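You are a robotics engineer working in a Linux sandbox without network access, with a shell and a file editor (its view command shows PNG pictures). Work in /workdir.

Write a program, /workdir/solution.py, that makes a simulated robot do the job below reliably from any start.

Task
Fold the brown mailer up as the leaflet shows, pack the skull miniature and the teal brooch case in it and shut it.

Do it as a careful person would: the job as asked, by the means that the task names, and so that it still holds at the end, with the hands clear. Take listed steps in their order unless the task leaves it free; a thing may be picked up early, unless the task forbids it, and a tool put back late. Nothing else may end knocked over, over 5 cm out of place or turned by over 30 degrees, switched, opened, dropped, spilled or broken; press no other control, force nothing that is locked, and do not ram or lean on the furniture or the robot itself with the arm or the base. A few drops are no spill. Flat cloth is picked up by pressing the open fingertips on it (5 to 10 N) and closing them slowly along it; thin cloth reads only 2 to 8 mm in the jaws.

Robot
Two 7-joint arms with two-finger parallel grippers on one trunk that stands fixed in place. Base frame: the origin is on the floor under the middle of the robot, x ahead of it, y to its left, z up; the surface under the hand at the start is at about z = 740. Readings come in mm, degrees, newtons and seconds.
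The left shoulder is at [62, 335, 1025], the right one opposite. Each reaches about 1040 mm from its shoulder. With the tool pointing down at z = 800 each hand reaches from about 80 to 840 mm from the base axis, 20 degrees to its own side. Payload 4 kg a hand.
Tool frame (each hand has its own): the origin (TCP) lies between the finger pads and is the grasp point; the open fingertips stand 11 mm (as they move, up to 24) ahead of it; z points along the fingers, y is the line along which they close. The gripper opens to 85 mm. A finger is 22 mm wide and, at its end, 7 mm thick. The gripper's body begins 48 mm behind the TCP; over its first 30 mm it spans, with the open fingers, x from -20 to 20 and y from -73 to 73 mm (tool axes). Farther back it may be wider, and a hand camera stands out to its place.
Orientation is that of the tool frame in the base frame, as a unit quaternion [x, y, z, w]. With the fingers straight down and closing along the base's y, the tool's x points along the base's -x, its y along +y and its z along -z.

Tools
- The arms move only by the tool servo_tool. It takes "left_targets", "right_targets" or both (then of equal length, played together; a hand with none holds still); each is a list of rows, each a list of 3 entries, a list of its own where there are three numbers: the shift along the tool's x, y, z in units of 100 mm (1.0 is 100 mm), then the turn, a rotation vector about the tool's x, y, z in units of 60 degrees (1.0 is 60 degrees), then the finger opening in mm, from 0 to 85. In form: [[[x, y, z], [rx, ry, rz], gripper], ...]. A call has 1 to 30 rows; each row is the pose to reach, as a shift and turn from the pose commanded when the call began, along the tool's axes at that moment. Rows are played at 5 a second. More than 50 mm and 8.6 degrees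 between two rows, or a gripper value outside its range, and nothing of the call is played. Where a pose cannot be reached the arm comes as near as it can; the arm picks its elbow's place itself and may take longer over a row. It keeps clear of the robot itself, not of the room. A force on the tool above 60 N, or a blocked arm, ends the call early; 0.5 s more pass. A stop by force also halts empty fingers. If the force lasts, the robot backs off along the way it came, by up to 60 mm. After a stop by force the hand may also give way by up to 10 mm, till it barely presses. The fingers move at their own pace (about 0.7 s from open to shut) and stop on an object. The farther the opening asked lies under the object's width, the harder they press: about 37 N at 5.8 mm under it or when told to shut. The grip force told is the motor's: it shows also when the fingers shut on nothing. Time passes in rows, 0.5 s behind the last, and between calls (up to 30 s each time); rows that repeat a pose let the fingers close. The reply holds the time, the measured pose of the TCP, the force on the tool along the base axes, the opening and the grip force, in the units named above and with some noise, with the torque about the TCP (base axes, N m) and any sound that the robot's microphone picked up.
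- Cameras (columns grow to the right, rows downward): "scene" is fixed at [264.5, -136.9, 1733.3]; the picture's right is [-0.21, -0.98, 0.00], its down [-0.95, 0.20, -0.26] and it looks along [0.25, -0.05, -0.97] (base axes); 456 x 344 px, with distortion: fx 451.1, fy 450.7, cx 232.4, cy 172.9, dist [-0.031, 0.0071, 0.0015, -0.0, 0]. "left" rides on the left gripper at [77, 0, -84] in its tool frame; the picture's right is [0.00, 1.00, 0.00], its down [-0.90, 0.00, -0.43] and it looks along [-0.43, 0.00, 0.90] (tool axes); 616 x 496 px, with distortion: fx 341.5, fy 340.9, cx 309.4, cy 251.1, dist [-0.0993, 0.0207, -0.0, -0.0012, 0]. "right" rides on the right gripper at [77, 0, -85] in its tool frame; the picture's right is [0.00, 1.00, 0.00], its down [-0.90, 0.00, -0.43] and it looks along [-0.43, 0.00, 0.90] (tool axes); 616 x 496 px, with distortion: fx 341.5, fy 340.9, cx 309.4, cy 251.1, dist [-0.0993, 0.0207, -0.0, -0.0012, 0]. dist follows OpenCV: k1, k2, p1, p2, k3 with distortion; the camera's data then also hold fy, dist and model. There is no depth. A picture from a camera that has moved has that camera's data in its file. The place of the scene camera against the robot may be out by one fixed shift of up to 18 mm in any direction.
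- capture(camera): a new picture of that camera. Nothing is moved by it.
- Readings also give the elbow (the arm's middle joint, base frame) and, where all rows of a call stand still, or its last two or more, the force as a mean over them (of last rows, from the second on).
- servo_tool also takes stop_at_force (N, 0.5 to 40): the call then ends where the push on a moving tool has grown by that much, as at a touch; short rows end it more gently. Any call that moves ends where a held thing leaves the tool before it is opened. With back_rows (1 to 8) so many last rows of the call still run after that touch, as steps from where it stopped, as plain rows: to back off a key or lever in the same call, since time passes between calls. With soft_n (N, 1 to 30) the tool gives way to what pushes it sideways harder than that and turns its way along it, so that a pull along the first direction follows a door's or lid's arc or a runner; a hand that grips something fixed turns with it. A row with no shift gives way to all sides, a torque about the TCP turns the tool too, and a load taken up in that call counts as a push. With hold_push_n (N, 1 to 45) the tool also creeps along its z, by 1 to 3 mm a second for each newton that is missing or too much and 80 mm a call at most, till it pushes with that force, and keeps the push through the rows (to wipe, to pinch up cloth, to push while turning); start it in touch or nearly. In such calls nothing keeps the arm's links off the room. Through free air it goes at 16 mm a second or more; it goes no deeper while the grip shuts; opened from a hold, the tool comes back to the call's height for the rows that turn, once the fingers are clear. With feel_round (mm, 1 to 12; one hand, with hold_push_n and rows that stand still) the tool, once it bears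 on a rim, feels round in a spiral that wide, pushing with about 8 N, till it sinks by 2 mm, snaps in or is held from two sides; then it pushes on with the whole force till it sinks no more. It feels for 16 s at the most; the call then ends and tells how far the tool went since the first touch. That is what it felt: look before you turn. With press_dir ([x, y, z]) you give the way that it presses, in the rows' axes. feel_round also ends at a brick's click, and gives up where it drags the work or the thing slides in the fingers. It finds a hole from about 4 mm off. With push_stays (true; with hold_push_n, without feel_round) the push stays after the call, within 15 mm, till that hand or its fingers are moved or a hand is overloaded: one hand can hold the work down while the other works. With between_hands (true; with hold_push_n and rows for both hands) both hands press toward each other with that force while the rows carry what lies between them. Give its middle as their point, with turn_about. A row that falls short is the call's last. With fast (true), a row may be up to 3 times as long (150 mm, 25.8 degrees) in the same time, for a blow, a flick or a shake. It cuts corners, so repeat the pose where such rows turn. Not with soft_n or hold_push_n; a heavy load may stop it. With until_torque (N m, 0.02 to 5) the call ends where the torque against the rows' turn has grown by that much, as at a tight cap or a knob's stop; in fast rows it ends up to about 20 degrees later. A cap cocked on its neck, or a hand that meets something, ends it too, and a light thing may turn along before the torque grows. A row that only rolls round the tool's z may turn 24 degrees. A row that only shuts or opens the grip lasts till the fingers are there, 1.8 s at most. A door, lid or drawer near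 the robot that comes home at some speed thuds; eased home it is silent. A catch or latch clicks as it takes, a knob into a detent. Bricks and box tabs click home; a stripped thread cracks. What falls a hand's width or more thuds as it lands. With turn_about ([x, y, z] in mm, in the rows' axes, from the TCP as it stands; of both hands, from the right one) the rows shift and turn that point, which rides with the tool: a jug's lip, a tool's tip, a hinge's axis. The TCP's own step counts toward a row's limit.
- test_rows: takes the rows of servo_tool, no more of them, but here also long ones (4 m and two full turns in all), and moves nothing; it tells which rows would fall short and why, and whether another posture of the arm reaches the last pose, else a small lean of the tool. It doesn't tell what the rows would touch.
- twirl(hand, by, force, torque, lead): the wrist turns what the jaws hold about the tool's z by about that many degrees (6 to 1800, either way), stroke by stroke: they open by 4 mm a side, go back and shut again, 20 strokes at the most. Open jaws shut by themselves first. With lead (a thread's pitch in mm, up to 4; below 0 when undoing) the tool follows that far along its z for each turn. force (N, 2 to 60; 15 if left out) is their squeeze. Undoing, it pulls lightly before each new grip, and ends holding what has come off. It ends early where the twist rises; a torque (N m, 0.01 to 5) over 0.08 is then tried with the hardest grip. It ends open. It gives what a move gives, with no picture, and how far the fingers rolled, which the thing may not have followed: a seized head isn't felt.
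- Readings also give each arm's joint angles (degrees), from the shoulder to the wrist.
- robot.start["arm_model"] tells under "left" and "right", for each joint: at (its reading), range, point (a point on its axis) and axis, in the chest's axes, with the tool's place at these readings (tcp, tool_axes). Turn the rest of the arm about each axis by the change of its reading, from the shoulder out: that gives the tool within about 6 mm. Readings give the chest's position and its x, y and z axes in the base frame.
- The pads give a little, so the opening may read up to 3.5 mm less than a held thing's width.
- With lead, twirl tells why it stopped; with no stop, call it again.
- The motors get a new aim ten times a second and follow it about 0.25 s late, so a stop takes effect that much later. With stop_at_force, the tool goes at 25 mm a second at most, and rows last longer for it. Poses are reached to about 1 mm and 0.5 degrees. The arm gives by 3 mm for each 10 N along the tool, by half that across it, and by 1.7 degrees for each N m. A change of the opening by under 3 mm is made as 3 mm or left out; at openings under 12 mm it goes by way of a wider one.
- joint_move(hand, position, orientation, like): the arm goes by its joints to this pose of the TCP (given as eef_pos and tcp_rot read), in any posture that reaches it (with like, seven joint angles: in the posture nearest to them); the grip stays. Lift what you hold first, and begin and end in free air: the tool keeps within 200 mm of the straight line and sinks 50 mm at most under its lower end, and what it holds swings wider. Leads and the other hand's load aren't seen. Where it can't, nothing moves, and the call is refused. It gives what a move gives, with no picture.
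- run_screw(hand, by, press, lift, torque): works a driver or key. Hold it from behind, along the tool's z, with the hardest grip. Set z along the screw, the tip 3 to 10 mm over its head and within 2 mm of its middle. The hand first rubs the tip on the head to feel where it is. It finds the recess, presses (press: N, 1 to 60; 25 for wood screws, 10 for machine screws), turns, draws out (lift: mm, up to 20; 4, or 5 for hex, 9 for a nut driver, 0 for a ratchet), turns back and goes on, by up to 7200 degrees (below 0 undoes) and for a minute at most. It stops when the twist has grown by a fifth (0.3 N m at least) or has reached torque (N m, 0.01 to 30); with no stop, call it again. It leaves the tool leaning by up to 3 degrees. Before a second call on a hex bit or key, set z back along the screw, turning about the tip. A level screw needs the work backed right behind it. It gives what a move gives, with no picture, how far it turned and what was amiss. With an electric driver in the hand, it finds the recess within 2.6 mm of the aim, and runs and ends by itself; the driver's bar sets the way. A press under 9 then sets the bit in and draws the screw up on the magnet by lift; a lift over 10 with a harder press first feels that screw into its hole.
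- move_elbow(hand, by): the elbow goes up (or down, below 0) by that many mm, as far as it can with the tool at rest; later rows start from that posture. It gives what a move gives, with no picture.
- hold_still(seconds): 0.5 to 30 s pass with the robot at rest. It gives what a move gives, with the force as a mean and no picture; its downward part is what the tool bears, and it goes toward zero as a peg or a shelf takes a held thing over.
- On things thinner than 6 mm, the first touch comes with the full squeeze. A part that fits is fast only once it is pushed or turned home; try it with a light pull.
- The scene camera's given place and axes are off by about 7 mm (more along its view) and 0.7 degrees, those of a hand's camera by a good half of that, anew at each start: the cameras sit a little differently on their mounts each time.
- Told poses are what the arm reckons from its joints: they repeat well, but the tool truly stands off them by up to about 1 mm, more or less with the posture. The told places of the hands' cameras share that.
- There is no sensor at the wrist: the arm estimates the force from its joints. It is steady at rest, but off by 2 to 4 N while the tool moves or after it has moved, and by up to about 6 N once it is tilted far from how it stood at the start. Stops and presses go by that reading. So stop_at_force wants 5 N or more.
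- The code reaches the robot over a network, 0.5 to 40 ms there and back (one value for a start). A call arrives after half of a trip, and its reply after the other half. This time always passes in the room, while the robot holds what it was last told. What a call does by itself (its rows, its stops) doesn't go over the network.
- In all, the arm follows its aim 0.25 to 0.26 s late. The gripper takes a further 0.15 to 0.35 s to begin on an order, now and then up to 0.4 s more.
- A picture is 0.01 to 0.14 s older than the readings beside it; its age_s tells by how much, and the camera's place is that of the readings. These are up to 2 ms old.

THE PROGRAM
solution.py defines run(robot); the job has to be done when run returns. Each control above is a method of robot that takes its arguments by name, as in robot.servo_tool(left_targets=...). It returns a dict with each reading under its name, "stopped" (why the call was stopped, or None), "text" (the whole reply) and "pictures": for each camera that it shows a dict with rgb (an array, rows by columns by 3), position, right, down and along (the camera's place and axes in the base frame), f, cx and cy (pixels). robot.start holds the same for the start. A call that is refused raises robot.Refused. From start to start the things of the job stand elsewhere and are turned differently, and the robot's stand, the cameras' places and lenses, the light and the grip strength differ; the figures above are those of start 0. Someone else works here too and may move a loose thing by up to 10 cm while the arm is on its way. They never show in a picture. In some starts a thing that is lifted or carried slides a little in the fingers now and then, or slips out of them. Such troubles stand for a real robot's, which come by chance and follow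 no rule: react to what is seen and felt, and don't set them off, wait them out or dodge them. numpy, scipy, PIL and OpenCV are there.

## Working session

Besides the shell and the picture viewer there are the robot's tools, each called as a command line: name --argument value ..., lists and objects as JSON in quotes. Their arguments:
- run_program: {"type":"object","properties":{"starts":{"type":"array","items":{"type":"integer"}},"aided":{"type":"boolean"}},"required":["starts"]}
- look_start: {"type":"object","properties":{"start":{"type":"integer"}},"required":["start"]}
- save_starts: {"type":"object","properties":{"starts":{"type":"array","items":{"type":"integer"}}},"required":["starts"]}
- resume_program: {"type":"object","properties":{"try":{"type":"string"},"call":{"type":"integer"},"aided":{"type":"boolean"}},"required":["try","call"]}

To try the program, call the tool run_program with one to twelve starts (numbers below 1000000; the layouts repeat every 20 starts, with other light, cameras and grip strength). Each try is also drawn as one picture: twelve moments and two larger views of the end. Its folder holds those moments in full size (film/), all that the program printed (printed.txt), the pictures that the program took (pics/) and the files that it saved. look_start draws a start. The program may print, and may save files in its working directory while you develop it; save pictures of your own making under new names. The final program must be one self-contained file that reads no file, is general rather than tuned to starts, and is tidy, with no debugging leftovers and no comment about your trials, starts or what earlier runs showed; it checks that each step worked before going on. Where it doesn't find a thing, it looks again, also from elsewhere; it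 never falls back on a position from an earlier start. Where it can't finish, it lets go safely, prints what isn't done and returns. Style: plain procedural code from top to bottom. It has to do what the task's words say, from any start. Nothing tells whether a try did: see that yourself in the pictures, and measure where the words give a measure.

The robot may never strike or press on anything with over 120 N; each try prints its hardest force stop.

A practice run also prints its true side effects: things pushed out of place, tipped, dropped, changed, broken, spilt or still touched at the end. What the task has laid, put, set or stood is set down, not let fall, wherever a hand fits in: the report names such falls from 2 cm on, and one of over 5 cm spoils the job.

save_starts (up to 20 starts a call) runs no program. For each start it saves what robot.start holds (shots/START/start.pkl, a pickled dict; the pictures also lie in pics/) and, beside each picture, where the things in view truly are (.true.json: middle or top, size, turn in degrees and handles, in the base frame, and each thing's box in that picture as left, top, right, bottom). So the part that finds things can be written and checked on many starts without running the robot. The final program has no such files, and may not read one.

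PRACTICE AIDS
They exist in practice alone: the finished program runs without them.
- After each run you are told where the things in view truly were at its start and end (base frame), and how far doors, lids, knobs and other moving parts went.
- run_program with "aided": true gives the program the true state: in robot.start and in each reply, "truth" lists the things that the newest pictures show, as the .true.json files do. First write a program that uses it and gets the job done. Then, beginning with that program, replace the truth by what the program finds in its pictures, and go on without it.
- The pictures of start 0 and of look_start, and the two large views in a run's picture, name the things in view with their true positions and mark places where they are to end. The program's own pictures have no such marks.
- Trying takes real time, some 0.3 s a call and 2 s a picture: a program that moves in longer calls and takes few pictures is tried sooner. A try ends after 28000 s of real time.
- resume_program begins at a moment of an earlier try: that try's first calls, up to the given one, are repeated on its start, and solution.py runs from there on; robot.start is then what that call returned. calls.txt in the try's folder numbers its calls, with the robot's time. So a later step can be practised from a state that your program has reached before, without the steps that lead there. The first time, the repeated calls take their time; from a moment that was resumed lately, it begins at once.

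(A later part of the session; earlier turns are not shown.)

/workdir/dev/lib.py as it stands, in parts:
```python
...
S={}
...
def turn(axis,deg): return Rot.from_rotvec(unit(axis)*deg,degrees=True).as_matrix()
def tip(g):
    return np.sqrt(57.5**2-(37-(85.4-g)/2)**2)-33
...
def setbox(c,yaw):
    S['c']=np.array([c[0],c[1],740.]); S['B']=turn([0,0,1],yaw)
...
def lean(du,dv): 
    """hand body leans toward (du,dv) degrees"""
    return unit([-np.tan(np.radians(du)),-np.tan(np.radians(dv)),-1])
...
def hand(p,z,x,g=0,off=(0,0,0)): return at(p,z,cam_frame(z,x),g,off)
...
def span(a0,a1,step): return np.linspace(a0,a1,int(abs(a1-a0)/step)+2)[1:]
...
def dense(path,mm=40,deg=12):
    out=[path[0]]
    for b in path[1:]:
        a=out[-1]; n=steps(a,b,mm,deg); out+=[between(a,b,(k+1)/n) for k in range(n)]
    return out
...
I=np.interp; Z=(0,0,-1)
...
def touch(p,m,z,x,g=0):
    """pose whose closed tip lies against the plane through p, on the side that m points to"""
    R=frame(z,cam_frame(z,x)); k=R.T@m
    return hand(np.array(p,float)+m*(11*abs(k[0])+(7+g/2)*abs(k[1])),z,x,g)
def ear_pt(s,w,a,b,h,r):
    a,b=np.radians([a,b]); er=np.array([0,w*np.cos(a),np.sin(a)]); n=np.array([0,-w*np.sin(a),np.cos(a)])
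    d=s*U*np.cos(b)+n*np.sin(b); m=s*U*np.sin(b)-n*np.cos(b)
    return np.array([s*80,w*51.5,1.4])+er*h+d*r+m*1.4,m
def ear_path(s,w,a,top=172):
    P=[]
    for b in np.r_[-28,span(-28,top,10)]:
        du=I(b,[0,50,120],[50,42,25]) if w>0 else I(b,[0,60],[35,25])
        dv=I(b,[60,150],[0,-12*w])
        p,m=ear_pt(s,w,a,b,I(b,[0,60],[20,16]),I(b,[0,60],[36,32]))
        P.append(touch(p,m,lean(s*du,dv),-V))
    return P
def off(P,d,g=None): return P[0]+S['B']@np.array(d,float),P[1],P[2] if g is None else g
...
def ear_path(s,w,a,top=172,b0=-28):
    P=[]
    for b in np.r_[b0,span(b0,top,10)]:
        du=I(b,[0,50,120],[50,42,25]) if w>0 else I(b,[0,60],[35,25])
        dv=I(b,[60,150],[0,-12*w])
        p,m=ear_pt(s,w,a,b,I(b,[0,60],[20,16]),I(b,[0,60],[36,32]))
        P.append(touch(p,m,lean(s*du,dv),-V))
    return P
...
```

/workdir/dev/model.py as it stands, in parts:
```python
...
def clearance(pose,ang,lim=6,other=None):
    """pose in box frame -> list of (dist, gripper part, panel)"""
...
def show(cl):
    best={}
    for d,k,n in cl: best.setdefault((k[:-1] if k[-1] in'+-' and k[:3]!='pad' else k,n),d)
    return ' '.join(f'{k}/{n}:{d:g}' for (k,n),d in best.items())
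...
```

View /workdir/view/leaf.png

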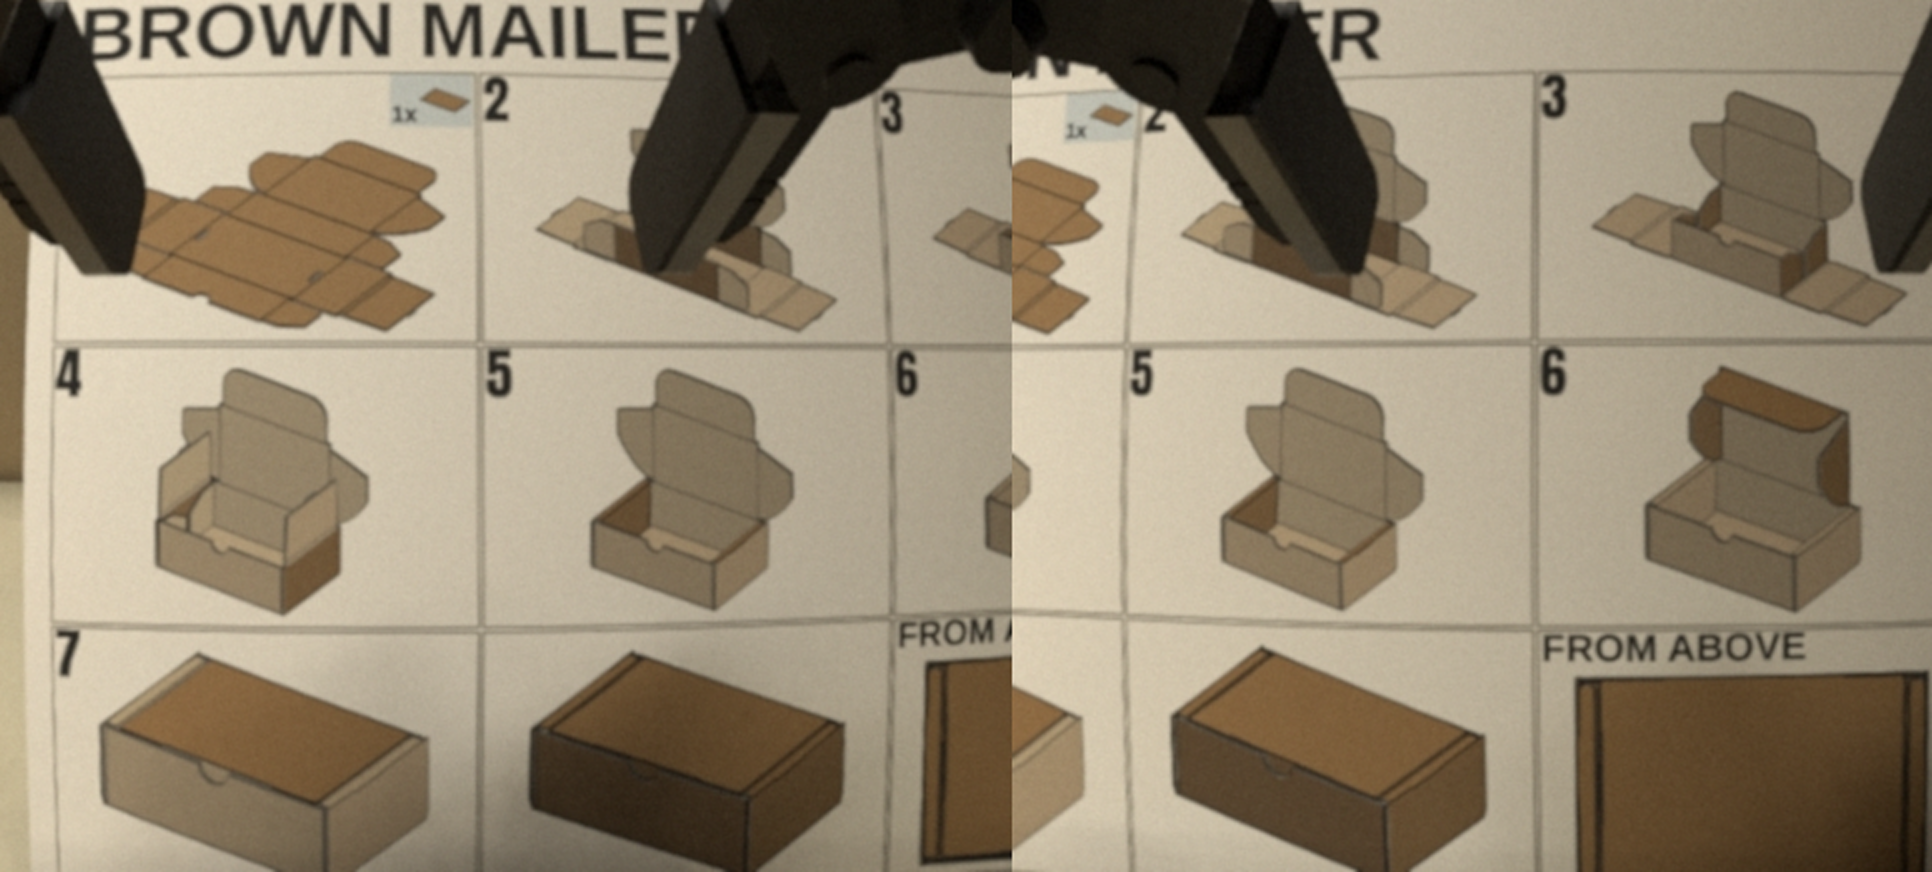

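```bash
cd /workdir; cat runs/031_start18/printed.txt | cut -c1-260 | head -120; cat dev/kin.py
```

```text
     right [  26.   31.    2.   96.   -1.   53. -110.] [256.0, -241.9, 1386.8]
5 held t 76.3 | l [-37.9  20.6   1.6] F[-1.  -2.6 19.8] g52.1/6 | r [175.    0.8   2.2] F[ 2.9 -4.5 19.7] g61.3/8
   ! 6 ['stopped in row 3 (left hand): the held thing left the tool; the commanded pose is now the measured one']
8 SNAP  ([475.0, 37.0, 742.0], -87.0, 0) BW=41 LBE=1 LLW=1
12 pressed t 95.4 | l [-8.2 18.8 14.8] F[-5.3  3.2 43.9] g0.0/26 | r [173.8   0.3   2.1] F[ 3.5 -3.7 19.4] g61.3/6
13 SNAP  ([474.0, 37.0, 741.0], -87.0, 0) BW=164 FW=1 LBE=-79 LLW=1 L=1 RBE=-79 RFE=1
14 back t 102.4 | l [-259.7   32.8  146.3] F[-1.5 -0.8 -0.6] g0.0/30 | r [173.8   0.7   2.2] F[ 3.4 -2.4 19.8] g61.6/7
16 SNAP  ([469.0, 38.0, 742.0], -86.0, 0) BW=93 FW=1 LLW=1 L=1 RBE=-39 RFE=1 RIW=1
     left [ 11.  14.  -2. 115.   0.  51. 164.] [157.7, 316.0, 1433.8]
22 held t 119.9 | l [-53.7  20.5   4. ] F[-2.6 -5.7 25.5] g72.4/11 | r [173.8   0.6   2.1] F[ 3.3 -1.9 19.1] g61.3/6
   ! 23 ['stopped in row 3 (right hand): the held thing left the tool; the commanded pose is now the measured one']
26 SNAP  ([469.0, 38.0, 741.0], -86.0, 0) BW=83 FW=1 LBE=-39 LLW=1 RBE=-39
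  right 11 q0 [ 35.  14. -20. 120.  19.  42. 116.] q1 [  8.  46. -24. 111. 158. -15.   1.] mar 12.0 j 4 elbow y -300.0 22.0 z 1254.0
31 pressed t 150.4 | l [-51.8  29.7   4. ] F[-2.2 -2.7 25.1] g72.4/11 | r [ 53.8 -13.5  20.1] F[  3.2 -15.9  44.9] g0.0/27
32 SNAP  ([472.0, 37.0, 741.0], -85.0, 0) BW=83 FW=158 LBE=-39 LFE=-67 LLW=1 RBE=-39 RFE=-56
35 SNAP  ([472.0, 36.0, 741.0], -85.0, 0) BW=83 FW=89 LBE=-39 LFE=-35 LLW=1 RBE=-39
   ! 36 ['stopped in row 3 (left hand): the held thing left the tool; the commanded pose is now the measured one']
40 SNAP  ([471.0, 37.0, 742.0], -85.0, 0) FW=89 LBE=-39 LFE=-35 LLW=1 RFE=-28
     right [  37.   19.   -1.  106.    1.   55. -123.] [171.9, -253.9, 1422.8]
44 pinch t 173.3 | l [-213.9  -61.2  162.4] F[-0.1 -0.2  0.1] g68.9/0 | r [ 44.8 -51.7  23.7] F[-0.3  1.6  0.4] g2.7/31
46 placed t 175.2 | l [-184.8 -118.6  162.4] F[-0.2  0.  -0.8] g68.9/0 | r [ 45.1 -51.1  24.2] F[-1.4  0.   0.1] g2.7/32
47 SNAP  ([511.0, 59.0, 742.0], -90.0, 0) BW=83 FW=90 LBE=-39 LFE=-35 RBE=-39 RFE=-28
  left 18 q0 [-13.  22.   0. 120. 137. -56.  44.] q1 [  8.  42.  -2. 112. 115. -23.  48.] mar 18.0 j 4 elbow y 264.0 445.0 z 1204.0
54 SNAP  ([510.0, 59.0, 742.0], -90.0, 0) BW=82 FW=90 LBE=-39 LFE=85 LLW=1 RBE=-39 RFE=-28
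58 SNAP  ([510.0, 59.0, 743.0], -90.0, 1) BW=78 FW=90 LFE=85 LLW=34 L=-1 RBE=-30 RFE=-28 ROW=1
  left 23 q0 [-12.  43.  20.  96. 126. -82.  57.] q1 [ 44.  46.  34.  98. 146. -47.   6.] mar 28.0 j 5 elbow y 121.0 415.0 z 1253.0
     left [-13.  42.  18.  96. 127. -82.  56.] [338.0, 398.0, 1333.0]
61 under t 208.7 | l [-190.4   -0.    10.5] F[ 0.1 -3.3  0.1] g0.0/29 | r [ 47.1 -52.4  39.6] F[-1.6  0.9  0.2] g2.7/31
63 A t 214.0 | l [-94.4   0.3 101.7] F[-1.7 -2.6  0.2] g0.0/29 | r [ 43.8 -52.6  24.2] F[-0.3  0.5  0.8] g2.7/31
65 SNAP  ([510.0, 60.0, 743.0], -90.0, 1) BW=77 FW=90 LBE=87 LFE=89 LIW=6 LLW=34 LOW=83 LWT=6 L=-1 RFE=-28 ROW=1 RWT=1
66 B t 217.3 | l [-75.4   0.5  59.3] F[-0.8 -1.5  2.2] g62.9/0 | r [ 43.9 -52.9  23.8] F[-0.5  0.8 -0.6] g2.7/31
68 SNAP  ([510.0, 59.0, 742.0], -90.0, 1) BW=78 FW=90 LBE=90 LFE=89 LIW=35 LLW=34 LOW=89 LWT=62 L=-1 RFE=-28 ROW=1 RWT=1
69 C t 219.1 | l [-68.   -0.2  39.2] F[ 0.4 -1.3  2.9] g48.9/1 | r [ 44.2 -52.7  24.1] F[-0.7  0.3 -0.1] g2.7/31
71 SNAP  ([510.0, 59.0, 743.0], -90.0, 1) BW=79 FW=90 LBE=92 LFE=89 LIW=52 LLW=34 LOW=89 LWT=74 L=-1 RFE=-28 ROW=1 RWT=1
72 C t 220.5 | l [-71.6  -0.2  27. ] F[ 1.6 -1.8  3.4] g30.0/1 | r [ 44.2 -52.8  24. ] F[-1.4  0.6 -0.3] g2.7/31
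74 SNAP  ([510.0, 59.0, 743.0], -90.0, 1) BW=79 FW=90 LBE=89 LFE=89 LIW=78 LLW=34 LOW=88 LWT=73 L=-1 RFE=-28 ROW=1 RWT=1
75 C t 222.9 | l [-79.7   0.3  22.4] F[ 1.4 -2.4  3.5] g10.5/4 | r [ 44.5 -52.9  23.9] F[-2.7  1.3 -0.5] g2.7/31
78 SNAP  ([510.0, 59.0, 742.0], -90.0, 1) BW=80 FW=90 LBE=90 LFE=90 LIW=111 LLW=34 LOW=90 LWT=68 L=-1 RBE=-30 RFE=-28 ROW=1 RWT=1
79 squeeze t 224.8 | l [-79.8   0.3  22.2] F[ 0.6 -2.   1.7] g9.2/30 | r [ 44.8 -52.9  23.9] F[-2.2  1.3 -0.1] g2.7/31
80 SNAP  ([510.0, 59.0, 742.0], -90.0, 1) BW=80 FW=90 LFE=90 LIW=112 LLW=34 LOW=90 LWT=68 L=-1 RBE=-30 RFE=-28 ROW=1 RWT=1
81 open t 226.1 | l [-79.6   0.6  21.8] F[-0.6 -1.1  0. ] g40.5/0 | r [ 44.  -52.4  24.5] F[-2.2 -0.9  0.6] g2.7/31
82 SNAP  ([510.0, 60.0, 743.0], -90.0, 1) BW=80 FW=90 LFE=89 LIW=97 LLW=32 LOW=89 LWT=61 L=-1 RBE=-30 RFE=-28 ROW=1 RWT=1
import numpy as np
from scipy.spatial.transform import Rotation as Rot
def rodrigues(a,t):
    K=np.array([[0,-a[2],a[1]],[a[2],0,-a[0]],[-a[1],a[0],0]])
    return np.eye(3)+np.sin(t)*K+(1-np.cos(t))*K@K
def fk(m,q):
    R=np.eye(3); t=np.array([0,0,1024.8]); ax=np.empty((7,3)); pt=np.empty((7,3))
    for i in range(7):
        a=m['axis'][i]; p=m['point'][i]; ax[i]=R@a; pt[i]=R@p+t
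        R=R@rodrigues(a,np.radians(q[i]-m['at'][i])); t=pt[i]-R@p
    return R@m['tcp']+t,R@m['tool_axes'].T,ax,pt
def ik(m,pose,q,j3=None,n=25):
    q=np.array(q,float)
    for it in range(n):
        p,R,ax,pt=fk(m,q); D=pose[1]@R.T
        e=np.r_[(pose[0]-p)/300,Rot.from_matrix(D).as_rotvec()]
        J=np.vstack([np.cross(ax,p-pt).T/300,ax.T])
        if j3 is not None: J=np.vstack([J,np.eye(7)[2]]); e=np.r_[e,np.radians(j3-q[2])]
        if e@e<1e-5: return q,pt
        dq=np.degrees(J.T@np.linalg.solve(J@J.T+1e-3*np.eye(len(J)),e))
        q+=dq*min(1,25/np.abs(dq).max())
    return None,None
def prep(m): 
    m={k:np.array(v,float) for k,v in m.items() if k in('axis','point','at','range','tcp','tool_axes')}
    m['axis']/=np.linalg.norm(m['axis'],axis=1)[:,None]
    return m
def follow(m,q,path):
    out=[]
    for pose in path:
        q,pt=ik(m,pose,q)
        if q is None: return None
        out.append((q,pt))
    return out
def score(m,tr,side):
    Q=np.array([t[0] for t in tr]); E=np.array([t[1][3] for t in tr])
    mar=np.minimum(Q-m['range'][:,0],m['range'][:,1]-Q).min(0)
    room=min(mar.min(),25)
    return room-0.1*max(0,1150-E[:,2].min())-0.3*max(0,(side*E[:,1]).max()-(400 if side<0 else 520))-0.05*np.abs(Q[:,2]).max(),mar,E
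def choose(m,path,side):
    res=[]
    for j3 in(-40,-20,0,20,40):
        for j5,j6 in((0,60),(90,60),(-90,60),(0,-60)):
            q,pt=ik(m,path[0],[20,45,j3,85,j5,j6,0],j3,60)
            if q is None or q[1]<0: continue
            q=(q+180)%360-180
            if any(np.abs(q-r[1]).max()<3 for r in res): continue
            tr=follow(m,q,path)
            if tr: res.append((score(m,tr,side)[0],q,tr))
    return sorted(res,key=lambda r:-r[0])
```

```bash
cd /workdir; ls runs/031_start18; cat runs/031_start18/calls.txt | cut -c1-80 | awk 'NR%6==0' | head -40; cat dev/sheet.py dev/cam.py; nproc; free -g
```

```text
calls.txt
film
film.png
pics
printed.txt
s008_scene.png
s013_right.png
s015_scene.png
s016_right.png
s025_scene.png
s026_right.png
s032_right.png
s034_scene.png
s035_right.png
s038_scene.png
s039_right.png
s040_left.png
s047_scene.png
s053_scene.png
s054_left.png
s057_scene.png
s058_left.png
s064_scene.png
s065_left.png
s067_scene.png
s068_left.png
s070_scene.png
s071_left.png
s073_scene.png
s074_left.png
s076_scene.png
s077_left.png
s078_right.png
s080_left.png
s082_left.png
solution.py
6 12.9 s servo_tool
12 27.8 s servo_tool
18 34.9 s capture
24 39.5 s capture
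30 47.9 s capture
36 51.4 s capture
42 69.0 s joint_move
48 80.9 s servo_tool
54 95.5 s capture
60 115.3 s servo_tool
66 123.0 s capture
72 150.4 s servo_tool
78 157.1 s servo_tool
84 171.9 s servo_tool
90 184.6 s servo_tool
96 201.2 s servo_tool
102 208.7 s servo_tool
108 217.3 s capture
114 220.5 s capture
120 224.8 s servo_tool
import sys,glob,cv2,numpy as np,os
# usage: sheet.py [run] [pattern] [cols] [scale] [crop x0,y0,x1,y1] [slice a:b:c]
a=sys.argv[1:]+['']*6
run=sorted(glob.glob('/workdir/runs/*'),key=lambda p:int(os.path.basename(p).split('_')[0]))[-1] if a[0] in('','-') else glob.glob('/workdir/runs/'+a[0]+'*')[0]
fs=sorted(glob.glob(run+'/'+(a[1] or 's*.png'))); cols=int(a[2] or 4); sc=float(a[3] or 1)
if a[5]: fs=fs[slice(*[int(x) if x else None for x in a[5].split(':')])]
ims=[]
for f in fs:
    im=cv2.imread(f)
    if a[4] and a[4]!='-': x0,y0,x1,y1=map(int,a[4].split(',')); im=im[y0:y1,x0:x1]
    im=cv2.resize(im,None,fx=sc,fy=sc,interpolation=cv2.INTER_CUBIC if sc>1 else cv2.INTER_AREA)
    if ims: im=cv2.resize(im,ims[0].shape[1::-1])
    cv2.putText(im,os.path.basename(f)[:-4],(3,14),0,0.5,(0,255,255),1); ims.append(im)
while len(ims)%cols: ims.append(ims[0]*0)
cv2.imwrite('/workdir/view/s.png',np.vstack([np.hstack(ims[i:i+cols]) for i in range(0,len(ims),cols)])); print(run,len(fs))
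import numpy as np, cv2
def project(pic,P):
    d=np.asarray(P,float)-pic['position']
    z=d@pic['along']; z=np.where(z>1,z,np.nan)
    x=d@pic['right']/z; y=d@pic['down']/z
    k1,k2,p1,p2,k3=pic['dist']; r2=x*x+y*y; r2=np.where(r2<2.2,r2,np.nan)
    f=1+k1*r2+k2*r2*r2+k3*r2**3
    u=pic['f']*(x*f+2*p1*x*y+p2*(r2+2*x*x))+pic['cx']; v=pic['fy']*(y*f+p1*(r2+2*y*y)+2*p2*x*y)+pic['cy']
    return np.stack([u,v],-1)
def ortho(pic,c,yaw,ur,vr,res,z=742.):
    a=np.radians(yaw); U=np.array([np.cos(a),np.sin(a),0]); V=np.array([-np.sin(a),np.cos(a),0])
    u,v=np.meshgrid(np.arange(ur[0],ur[1],res),np.arange(vr[1],vr[0],-res))
    P=np.array([c[0],c[1],z])+u[...,None]*U+v[...,None]*V
    m=np.nan_to_num(project(pic,P),nan=-9).astype(np.float32)
    return cv2.remap(pic['rgb'],m[...,0],m[...,1],cv2.INTER_CUBIC)
2
               total        used        free      shared  buff/cache   available
Mem:               3           0           3           0           0           3
Swap:              0           0           0
```

```bash
cd /workdir/dev; cat > t1.py <<'E'
from lib import *
import model
setbox([0,0],0); S['c'][2]=0
for bw in (93,85):
  print('BW',bw)
  B=ear_path(-1,1,90); bs=[-39,-39]+list(np.r_[-12,span(-12,172,10)])
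  for P,b in zip(B,bs):
    ang=dict(BW=bw,FW=90,LBE=b,LFE=85,RBE=-39,RFE=-28)
    print(round(b),(P[0]+P[1][:,2]*tip(0)).round(0),model.show([c for c in model.clearance(P,ang,10) if not(c[1][:3]=='pad' and c[2]=='LBE')]))
  s=-1
  way=[B[-1],off(B[-1],(0,-25,0)),off(B[-1],(0,-35,70)),off(B[-1],(120*s,-45,120))]
  for P in dense(way,15): print('  out',(P[0]+P[1][:,2]*tip(0)).round(0),model.show(model.clearance(P,dict(BW=bw,FW=90,LBE=85,LFE=85),10)))
  F=ear_path(-1,-1,90)
  way=[F[-1],off(F[-1],(0,22,0)),off(F[-1],(0,25,70)),off(B[0],(75*s,-110,70)),off(B[0],(70*s,0,30)),B[0]]
  for P in dense(way,25): print('  mid',(P[0]+P[1][:,2]*tip(0)).round(0),model.show(model.clearance(P,dict(BW=bw,FW=90,LBE=-39,LFE=85),10)))
E
python3 t1.py | head -60
```

```text
BW 93
-39 [-99. 112.  24.] 
-39 [-99.  88.  24.] fol/LBE:-1.3
-12 [-107.   70.   23.] fol/LBE:-1.4
-2 [-112.   65.   23.] fol/LBE:-0.3
7 [-116.   60.   23.] fol/LBE:1.2
17 [-117.   54.   22.] fol/LBE:1.8
27 [-116.   48.   21.] fol/LBE:2.3
36 [-115.   42.   20.] fol/LBE:2.7 link/LLW:9.3
46 [-112.   37.   19.] fol/LBE:3 link/LLW:3.1
56 [-108.   32.   18.] link/LLW:1.1 fol/LBE:3.1
65 [-103.   27.   17.] fol/LBE:3.1 link/LLW:6.4 fol/LLW:9.6 pad+/LOW:9.9
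75 [-98.  23.  17.] fol/LBE:3 palm/LLW:8 pad+/LOW:9.9
85 [-91.  20.  17.] fol/LBE:2.9 base/LLW:5.9 palm/LLW:8.2
95 [-85.  19.  17.] base/LLW:2.4 fol/LBE:2.5
104 [-81.  18.  17.] base/LLW:0.4 fol/LBE:2
114 [-77.  18.  17.] base/LLW:0.5 fol/LBE:1.4 fol/LFE:9.2
124 [-72.  18.  17.] fol/LBE:0.9 base/LLW:2.1 fol/LFE:8.9 pad+/LFE:9.7 pad-/LFE:9.7
133 [-67.  19.  17.] fol/LBE:0.5 base/LLW:3.1 link/LFE:6.5 link/LBE:8.8 fol/LFE:9 pad+/floor:9.9
143 [-63.  22.  17.] fol/LBE:0.2 base/LLW:3 link/LFE:5.8 link/LBE:7 pad+/floor:9.7
153 [-58.  25.  17.] fol/LBE:-0.1 base/LLW:1.4 link/LBE:5 link/LFE:7.6 pad+/floor:9.5
162 [-54.  29.  17.] base/LLW:-1.3 fol/LBE:-0.6 link/LBE:2.8 link/BW:6.2 link/L:6.3 base/L:7.2 link/LLW:7.3 fol/BW:9 pad-/BW:9.1 pad+/BW:9.3 pad+/floor:9.5
172 [-50.  34.  17.] base/LLW:-1.3 fol/LBE:-0.9 link/LBE:0.4 link/BW:1 link/L:1.3 base/L:1.6 link/LLW:2.1 fol/BW:3.7 pad-/BW:3.9 pad+/BW:4 palm/L:5.1 palm/LLW:5.2 fol/L:7.6 pad+/floor:9.5 fol/LLW:9.7 pad-/L:9.7
  out [-50.  34.  17.] base/LLW:-1.3 fol/LBE:-1.3 link/LBE:-1.3 link/BW:1 link/L:1.3 base/L:1.6 link/LLW:2.1 fol/BW:3.7 pad-/BW:3.9 pad+/BW:4 palm/L:5.1 palm/LLW:5.2 pad+/LBE:6.2 fol/L:7.6 pad+/floor:9.5 fol/LLW:9.7 pad-/L:9.7
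  out [-50.  22.  17.] link/LBE:-1.2 fol/LBE:-1.1 base/LLW:4.4 link/LFE:7.3 pad+/LBE:7.3 fol/LFE:8.9 pad+/floor:9.5
  out [-50.   9.  17.] fol/LFE:-0.8 fol/LBE:-0.7 link/LFE:1.9 link/LBE:3.5 pad+/LBE:9.2 pad+/floor:9.5
  out [-50.   7.  31.] fol/LBE:7.1 fol/LFE:7.2
  out [-50.   5.  45.] 
  out [-50.   3.  59.] 
  out [-50.   1.  73.] 
  out [-50.  -1.  87.] 
  out [-63.  -2.  93.] 
  out [-77.  -3.  99.] 
  out [-90.  -4. 104.] 
  out [-103.   -5.  110.] 
  out [-117.   -6.  115.] 
  out [-130.   -7.  121.] 
  out [-143.   -8.  126.] 
  out [-157.  -10.  132.] 
  out [-170.  -11.  137.] 
  mid [-50. -34.  17.] fol/LFE:-1.4 link/LFE:-1.1 link/FW:3.9 pad+/FW:5 pad-/FW:5 fol/FW:5.1 pad+/LFE:6.4 pad+/floor:9.5
  mid [-50. -12.  17.] base/LLW:-1.3 fol/LFE:-0.8 link/LFE:2.1 base/L:5 pad+/LFE:8.5 pad+/floor:9.5
  mid [-50. -11.  41.] base/LLW:-1.3 base/L:3.3 base/TF:8.2
  mid [-50. -10.  64.] base/L:1.1 base/LLW:2.2 base/TF:4.1
  mid [-50.  -9.  87.] base/TF:2.1
  mid [-70.  -7.  88.] 
  mid [-91.  -6.  89.] 
  mid [-111.   -4.   90.] 
  mid [-132.   -2.   91.] 
  mid [-153.    0.   93.] 
  mid [-174.    2.   94.] 
  mid [-173.   24.   86.] 
  mid [-172.   46.   78.] 
  mid [-171.   68.   70.] 
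  mid [-170.   90.   62.] 
  mid [-169.  112.   54.] 
  mid [-152.  112.   46.] 
  mid [-134.  112.   39.] 
  mid [-116.  112.   31.] 
  mid [-99. 112.  24.] 
```

```bash
cd /workdir; python3 dev/sheet.py 031 's0[4-7]*_left.png' 3 1
```

```text
/workdir/runs/031_start18 8
```

View /workdir/view/s.png

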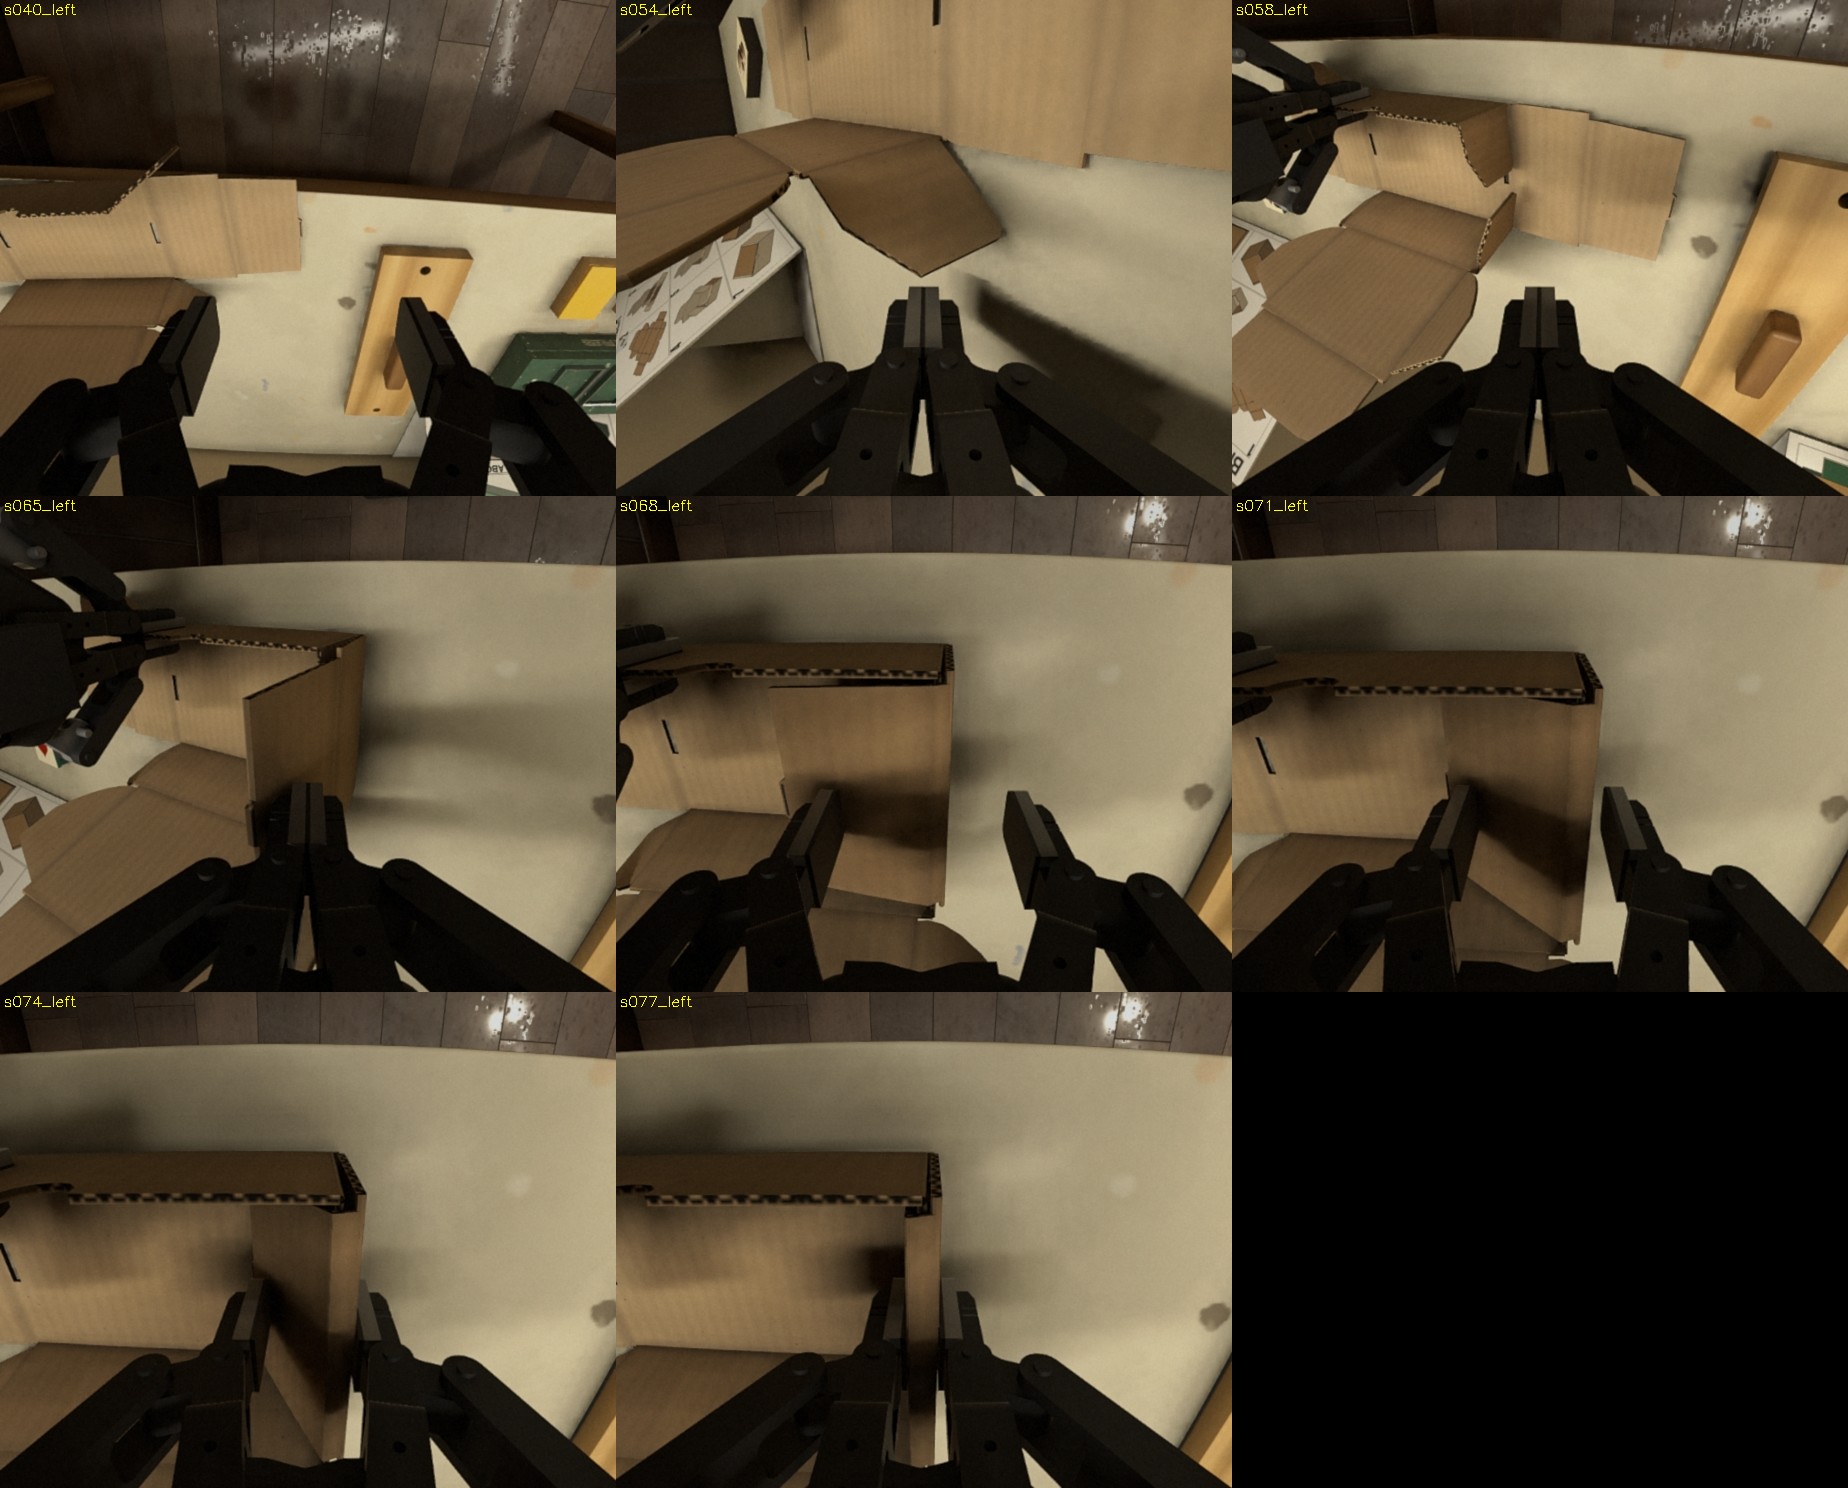

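```bash
cd /workdir/dev; cat > t2.py <<'E'
from lib import *
import model, itertools
setbox([0,0],0); S['c'][2]=0
def cl(P,b,ear,others):
    m=30;who=''
    for bw in (86,96):
        c=[x for x in model.clearance(P,{**others,'BW':bw,ear:b},30) if not(x[2]==ear and x[1][:3] in('pad','fol')) and not (x[1][:3]=='pad' and x[2] in('floor','LOW','table','BW','LWT'))and not (x[1][:3]=='fol' and x[2] in('BW',))]
        if c and c[0][0]<m: m=c[0][0]; who=c[0][1]+'/'+c[0][2]
    return m,who
oth=dict(FW=90,LFE=-35,RFE=-30,RBE=-39)
for b in (-39,-12,20,45,70,100,135,172):
    p,m=ear_pt(-1,1,90,b,18,I(b,[-12,10,60],[30,35,32]))
    res=[]
    for du,dv,az in itertools.product((15,30,45,55,65),(-45,-30,-15,0,20),(0,45,90,135,-45)):
        x=turn([0,0,1],-az+1e-6)@(-V)
        if az==90: x=-U
        z=lean(-du,dv)
        if abs(z@x)>0.93: continue
        P=touch(p,m,z,x); res.append((*cl(P,b,'LBE',oth),du,dv,az))
    res.sort(reverse=True); print(b,res[:5]); print('     az0',[r for r in res if r[4]==0][:3],flush=True)
E
time python3 t2.py
```

```text
-39 [(np.float64(11.6), 'link-/LBE', 30, 20, 135), (np.float64(11.4), 'fol-/table', 55, 20, 135), (np.float64(11.4), 'fol+/table', 55, 20, -45), (np.float64(11.1), 'link-/LBE', 55, 20, 45), (np.float64(11.1), 'link-/LBE', 45, 20, 90)]
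     az0 [(np.float64(10.9), 'link+/LBE', 30, 20, 0), (np.float64(10.7), 'link-/LBE', 45, 20, 0), (np.float64(9.8), 'link-/LBE', 55, 20, 0)]
-12 [(np.float64(15.3), 'link-/LBE', 45, 20, 0), (np.float64(15.0), 'link-/LBE', 30, 20, 135), (np.float64(15.0), 'link-/LBE', 30, 20, 0), (np.float64(14.6), 'link-/LBE', 55, 20, 0), (np.float64(13.7), 'fol+/table', 55, 20, 45)]
     az0 [(np.float64(15.3), 'link-/LBE', 45, 20, 0), (np.float64(15.0), 'link-/LBE', 30, 20, 0), (np.float64(14.6), 'link-/LBE', 55, 20, 0)]
20 [(np.float64(15.1), 'base/LLW', 30, 0, 90), (np.float64(14.4), 'fol-/LOW', 30, 20, 135), (np.float64(14.4), 'fol+/LOW', 30, 20, -45), (np.float64(14.1), 'fol-/LOW', 30, -15, 90), (np.float64(13.9), 'fol+/LOW', 55, 0, 0)]
     az0 [(np.float64(13.9), 'fol+/LOW', 55, 0, 0), (np.float64(13.8), 'fol+/LOW', 55, 20, 0), (np.float64(12.8), 'fol+/LOW', 55, -15, 0)]
45 [(np.float64(14.1), 'fol-/LOW', 30, -15, 90), (np.float64(14.1), 'fol+/LOW', 30, -15, 45), (np.float64(13.9), 'fol-/LOW', 45, -45, 135), (np.float64(13.9), 'fol+/LOW', 55, 0, 0), (np.float64(13.9), 'fol+/LOW', 45, -45, -45)]
     az0 [(np.float64(13.9), 'fol+/LOW', 55, 0, 0), (np.float64(12.9), 'fol+/LOW', 30, -30, 0), (np.float64(12.8), 'fol+/LOW', 55, -15, 0)]
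70 [(np.float64(14.1), 'fol+/LOW', 15, -30, 0), (np.float64(13.9), 'fol-/LOW', 45, -45, 135), (np.float64(13.9), 'fol+/LOW', 45, -15, 0), (np.float64(13.9), 'fol+/LOW', 45, -45, -45), (np.float64(13.8), 'base/LLW', 30, -15, 45)]
     az0 [(np.float64(14.1), 'fol+/LOW', 15, -30, 0), (np.float64(13.9), 'fol+/LOW', 45, -15, 0), (np.float64(13.7), 'palm/LLW', 30, -15, 0)]
100 [(np.float64(15.9), 'fol-/LOW', 15, -30, 135), (np.float64(15.9), 'fol+/LOW', 15, -30, -45), (np.float64(15.7), 'link-/LLW', 30, -30, -45), (np.float64(15.7), 'link+/LLW', 30, -30, 135), (np.float64(14.1), 'fol+/LOW', 15, -30, 0)]
     az0 [(np.float64(14.1), 'fol+/LOW', 15, -30, 0), (np.float64(13.9), 'fol+/LOW', 45, -15, 0), (np.float64(12.9), 'fol+/LOW', 30, -30, 0)]
135 [(np.float64(14.1), 'fol+/floor', 15, -30, 0), (np.float64(12.9), 'fol+/floor', 30, -30, 0), (np.float64(12.8), 'fol+/floor', 55, -15, 0), (np.float64(12.0), 'fol+/floor', 45, -30, 0), (np.float64(10.3), 'link+/LIW', 55, -30, 0)]
     az0 [(np.float64(14.1), 'fol+/floor', 15, -30, 0), (np.float64(12.9), 'fol+/floor', 30, -30, 0), (np.float64(12.8), 'fol+/floor', 55, -15, 0)]
172 [(np.float64(9.7), 'link+/LBE', 15, -30, 0), (np.float64(8.1), 'link-/L', 30, -30, 0), (np.float64(8.0), 'base/LFE', 45, -45, 0), (np.float64(7.6), 'base/LFE', 45, -45, 135), (np.float64(7.6), 'base/LFE', 45, -45, -45)]
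     az0 [(np.float64(9.7), 'link+/LBE', 15, -30, 0), (np.float64(8.1), 'link-/L', 30, -30, 0), (np.float64(8.0), 'base/LFE', 45, -45, 0)]
real	0m36.843s
user	0m36.915s
sys	0m0.036s
```

```bash
cd /workdir/dev; cat >> lib.py <<'E'
def ear_path(s,w,top=174):
    P=[]
    for b in np.r_[-12,span(-12,top,10)]:
        if w>0: z=lean(s*I(b,[30,70,110],[55,46,28]),I(b,[-12,30,70,110],[12,0,-15,-28]))
        else: z=lean(s*I(b,[0,60],[35,22]),I(b,[100,160],[-6,2]))
        p,m=ear_pt(s,w,90,b,I(b,[0,60],[21,17]),I(b,[-12,10,60],[30,35,32]))
        P.append(touch(p,m,z,-V))
    z=lean(s*55,20) if w>0 else lean(s*35,-15)
    return [hand((s*101,w*115,24),z,-V),hand((s*101,w*92,24),z,-V)]+P
def ear_ways(s):
    B=ear_path(s,1); F=ear_path(s,-1)
    pre=[off(B[0],(110*s,-20,130)),off(B[0],(70*s,10,35)),B[0]]
    mid=[off(B[-1],(0,-28,0)),hand((s*42,-2,22),lean(s*22,-20),-V),hand((s*60,-25,100),lean(s*22,-15),-V),off(F[0],(20*s,0,80)),F[0]]
    out=[off(F[-1],(-8*s,14,0)),hand((s*42,-16,30),lean(s*15,-4),-V),hand((s*50,-25,95),lean(s*15,-6),-V),hand((s*170,-40,130),lean(s*25,-6),-V)]
    return pre,B,mid,F,out
E
cat > t1.py <<'E'
from lib import *
import model
setbox([0,0],0); S['c'][2]=0
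pre,B,mid,F,out=ear_ways(-1)
bs=[-39,-39]+list(np.r_[-12,span(-12,174,10)])
H=hand((52,-51.5,24),lean(12,0),U,0)
def line(tag,P,ang,skip=None):
    c=[]
    for bw in(86,96): c+=[x for x in model.clearance(P,{**ang,'BW':bw},12,H) if not(x[1][:3] in('pad','fol') and x[2] in (skip,'floor','LOW'))]
    print(tag,(P[0]+P[1][:,2]*tip(0)).round(0),model.show(sorted(c)))
for P in dense(pre,30): line('pre',P,dict(FW=90,LBE=-39,LFE=-35))
for P,b in zip(B,bs): line(round(b),P,dict(FW=90,LBE=b,LFE=-35),'LBE')
for P in dense(B[-1:]+mid,25): line('mid',P,dict(FW=90,LBE=88,LFE=-35))
for P,b in zip(F,bs): line(round(b),P,dict(FW=90,LBE=88,LFE=b),'LFE')
for P in dense(F[-1:]+out,25): line('out',P,dict(FW=90,LBE=88,LFE=88))
E
python3 t1.py | cut -c1-150
```

```text
pre [-211.   95.  154.] 
pre [-201.  102.  130.] 
pre [-191.  110.  106.] 
pre [-181.  118.   83.] 
pre [-171.  125.   59.] 
pre [-148.  122.   47.] 
pre [-124.  118.   36.] 
pre [-101.  115.   24.] 
-39 [-101.  115.   24.] 
-39 [-101.   92.   24.] 
-12 [-107.   71.   22.] 
-2 [-112.   65.   22.] 
8 [-116.   60.   22.] 
17 [-117.   54.   21.] 
27 [-116.   48.   21.] 
37 [-114.   42.   20.] 
47 [-112.   36.   19.] 
57 [-108.   31.   19.] link/LLW:10
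66 [-103.   27.   18.] pad+/table:11.7
76 [-98.  23.  18.] pad+/table:11.5
86 [-92.  20.  18.] pad+/table:11.3
96 [-85.  19.  18.] pad+/table:11.1
105 [-79.  19.  18.] pad+/table:10.9
115 [-75.  19.  18.] pad+/table:10.8
125 [-70.  19.  18.] pad+/table:10.8
135 [-65.  21.  18.] pad+/table:10.8
145 [-61.  23.  18.] pad+/table:10.8
154 [-56.  27.  18.] pad-/BW:10.7 pad+/table:10.8 pad+/BW:11.1 link/LBE:11.7 fol/BW:11.8
164 [-52.  31.  18.] pad-/BW:6.3 pad+/BW:6.7 fol/BW:7.4 link/LBE:9.2 pad+/table:10.8 link/L:11.4 link/BW:11.6
174 [-49.  36.  18.] pad-/BW:1 pad+/BW:1.4 fol/BW:2.1 link/L:6.1 link/LBE:6.3 link/BW:6.3 link/LLW:8.4 fol/L:10.5 base/LLW:10.7 pad+/table:10.8
mid [-49.  36.  18.] fol/LBE:-1.3 link/LBE:-1 pad-/BW:1 pad+/BW:1.4 fol/BW:2.1 pad+/LBE:5 link/L:6.1 link/BW:6.3 link/LLW:8.4 fol/L:10.5 base/LLW:10.7
mid [-49.  22.  18.] fol/LBE:-1.3 link/LBE:1.3 pad+/LBE:5.6 pad+/table:10.8
mid [-49.   8.  18.] fol/LBE:1.5 link/LBE:9.4 pad+/LBE:9.4 pad+/table:10.8
mid [-42.  -2.  22.] link/FW:11.5
mid [-46.  -8.  41.] 
mid [-51. -13.  61.] 
mid [-55. -19.  80.] 
mid [-60. -25. 100.] 
mid [-72. -43. 101.] 
mid [-84. -61. 101.] 
mid [-97. -79. 102.] 
mid [-109.  -97.  103.] 
mid [-121. -115.  104.] 
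mid [-116. -115.   84.] 
mid [-111. -115.   64.] 
mid [-106. -115.   44.] 
mid [-101. -115.   24.] 
-39 [-101. -115.   24.] 
-39 [-101.  -92.   24.] 
-12 [-107.  -71.   22.] 
-2 [-112.  -65.   22.] 
8 [-116.  -60.   22.] 
17 [-117.  -54.   21.] 
27 [-116.  -48.   21.] 
37 [-115.  -42.   20.] 
47 [-112.  -37.   19.] 
57 [-108.  -32.   19.] 
66 [-103.  -27.   18.] 
76 [-97. -23.  18.] 
86 [-91. -20.  18.] 
96 [-86. -19.  18.] fol/LBE:10.3 link/LFE:10.8 pad-/LBE:11.3
105 [-82. -18.  18.] link/LFE:9 fol/LBE:9.2 pad-/LBE:10.1 pad+/LBE:10.6 link/FW:11.3
115 [-77. -17.  18.] link/LFE:7.1 fol/LBE:8.9 pad+/LBE:9.8 pad-/LBE:9.8 link/FW:11
125 [-72. -18.  18.] link/LFE:5.6 fol/LBE:9 pad+/LBE:9.8 pad-/LBE:9.8 link/FW:11.2
135 [-67. -19.  18.] link/LFE:3.7 fol/LBE:9.8 link/FW:10.6 pad+/LBE:10.8
145 [-62. -21.  18.] link/LFE:1.7 link/FW:9.1 fol/LBE:11.8
154 [-57. -25.  18.] link/LFE:1.2 link/FW:6.4
164 [-53. -30.  18.] link/LFE:0.4 link/FW:2.3 fol/FW:8.7 pad+/FW:9.5 pad-/FW:9.5
174 [-50. -35.  18.] link/FW:0.4 link/LFE:0.5 fol/FW:3.1 pad+/FW:3.9 pad-/FW:3.9
out [-50. -35.  18.] fol/LFE:-1.2 link/LFE:0.1 link/FW:0.4 fol/FW:3.1 pad+/FW:3.9 pad-/FW:3.9 pad+/LFE:8.2
out [-42. -21.  18.] fol/LFE:-1.1 link/LFE:0.7 link/FW:10.6
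out [-42. -16.  30.] fol/LFE:7.9 link/LFE:10.4
out [-45. -19.  52.] 
out [-47. -22.  73.] 
out [-50. -25.  95.] 
out [-70. -27. 101.] 
out [-90. -30. 107.] 
out [-110.  -32.  112.] 
out [-130.  -35.  118.] 
out [-150.  -38.  124.] 
out [-170.  -40.  130.] 
```

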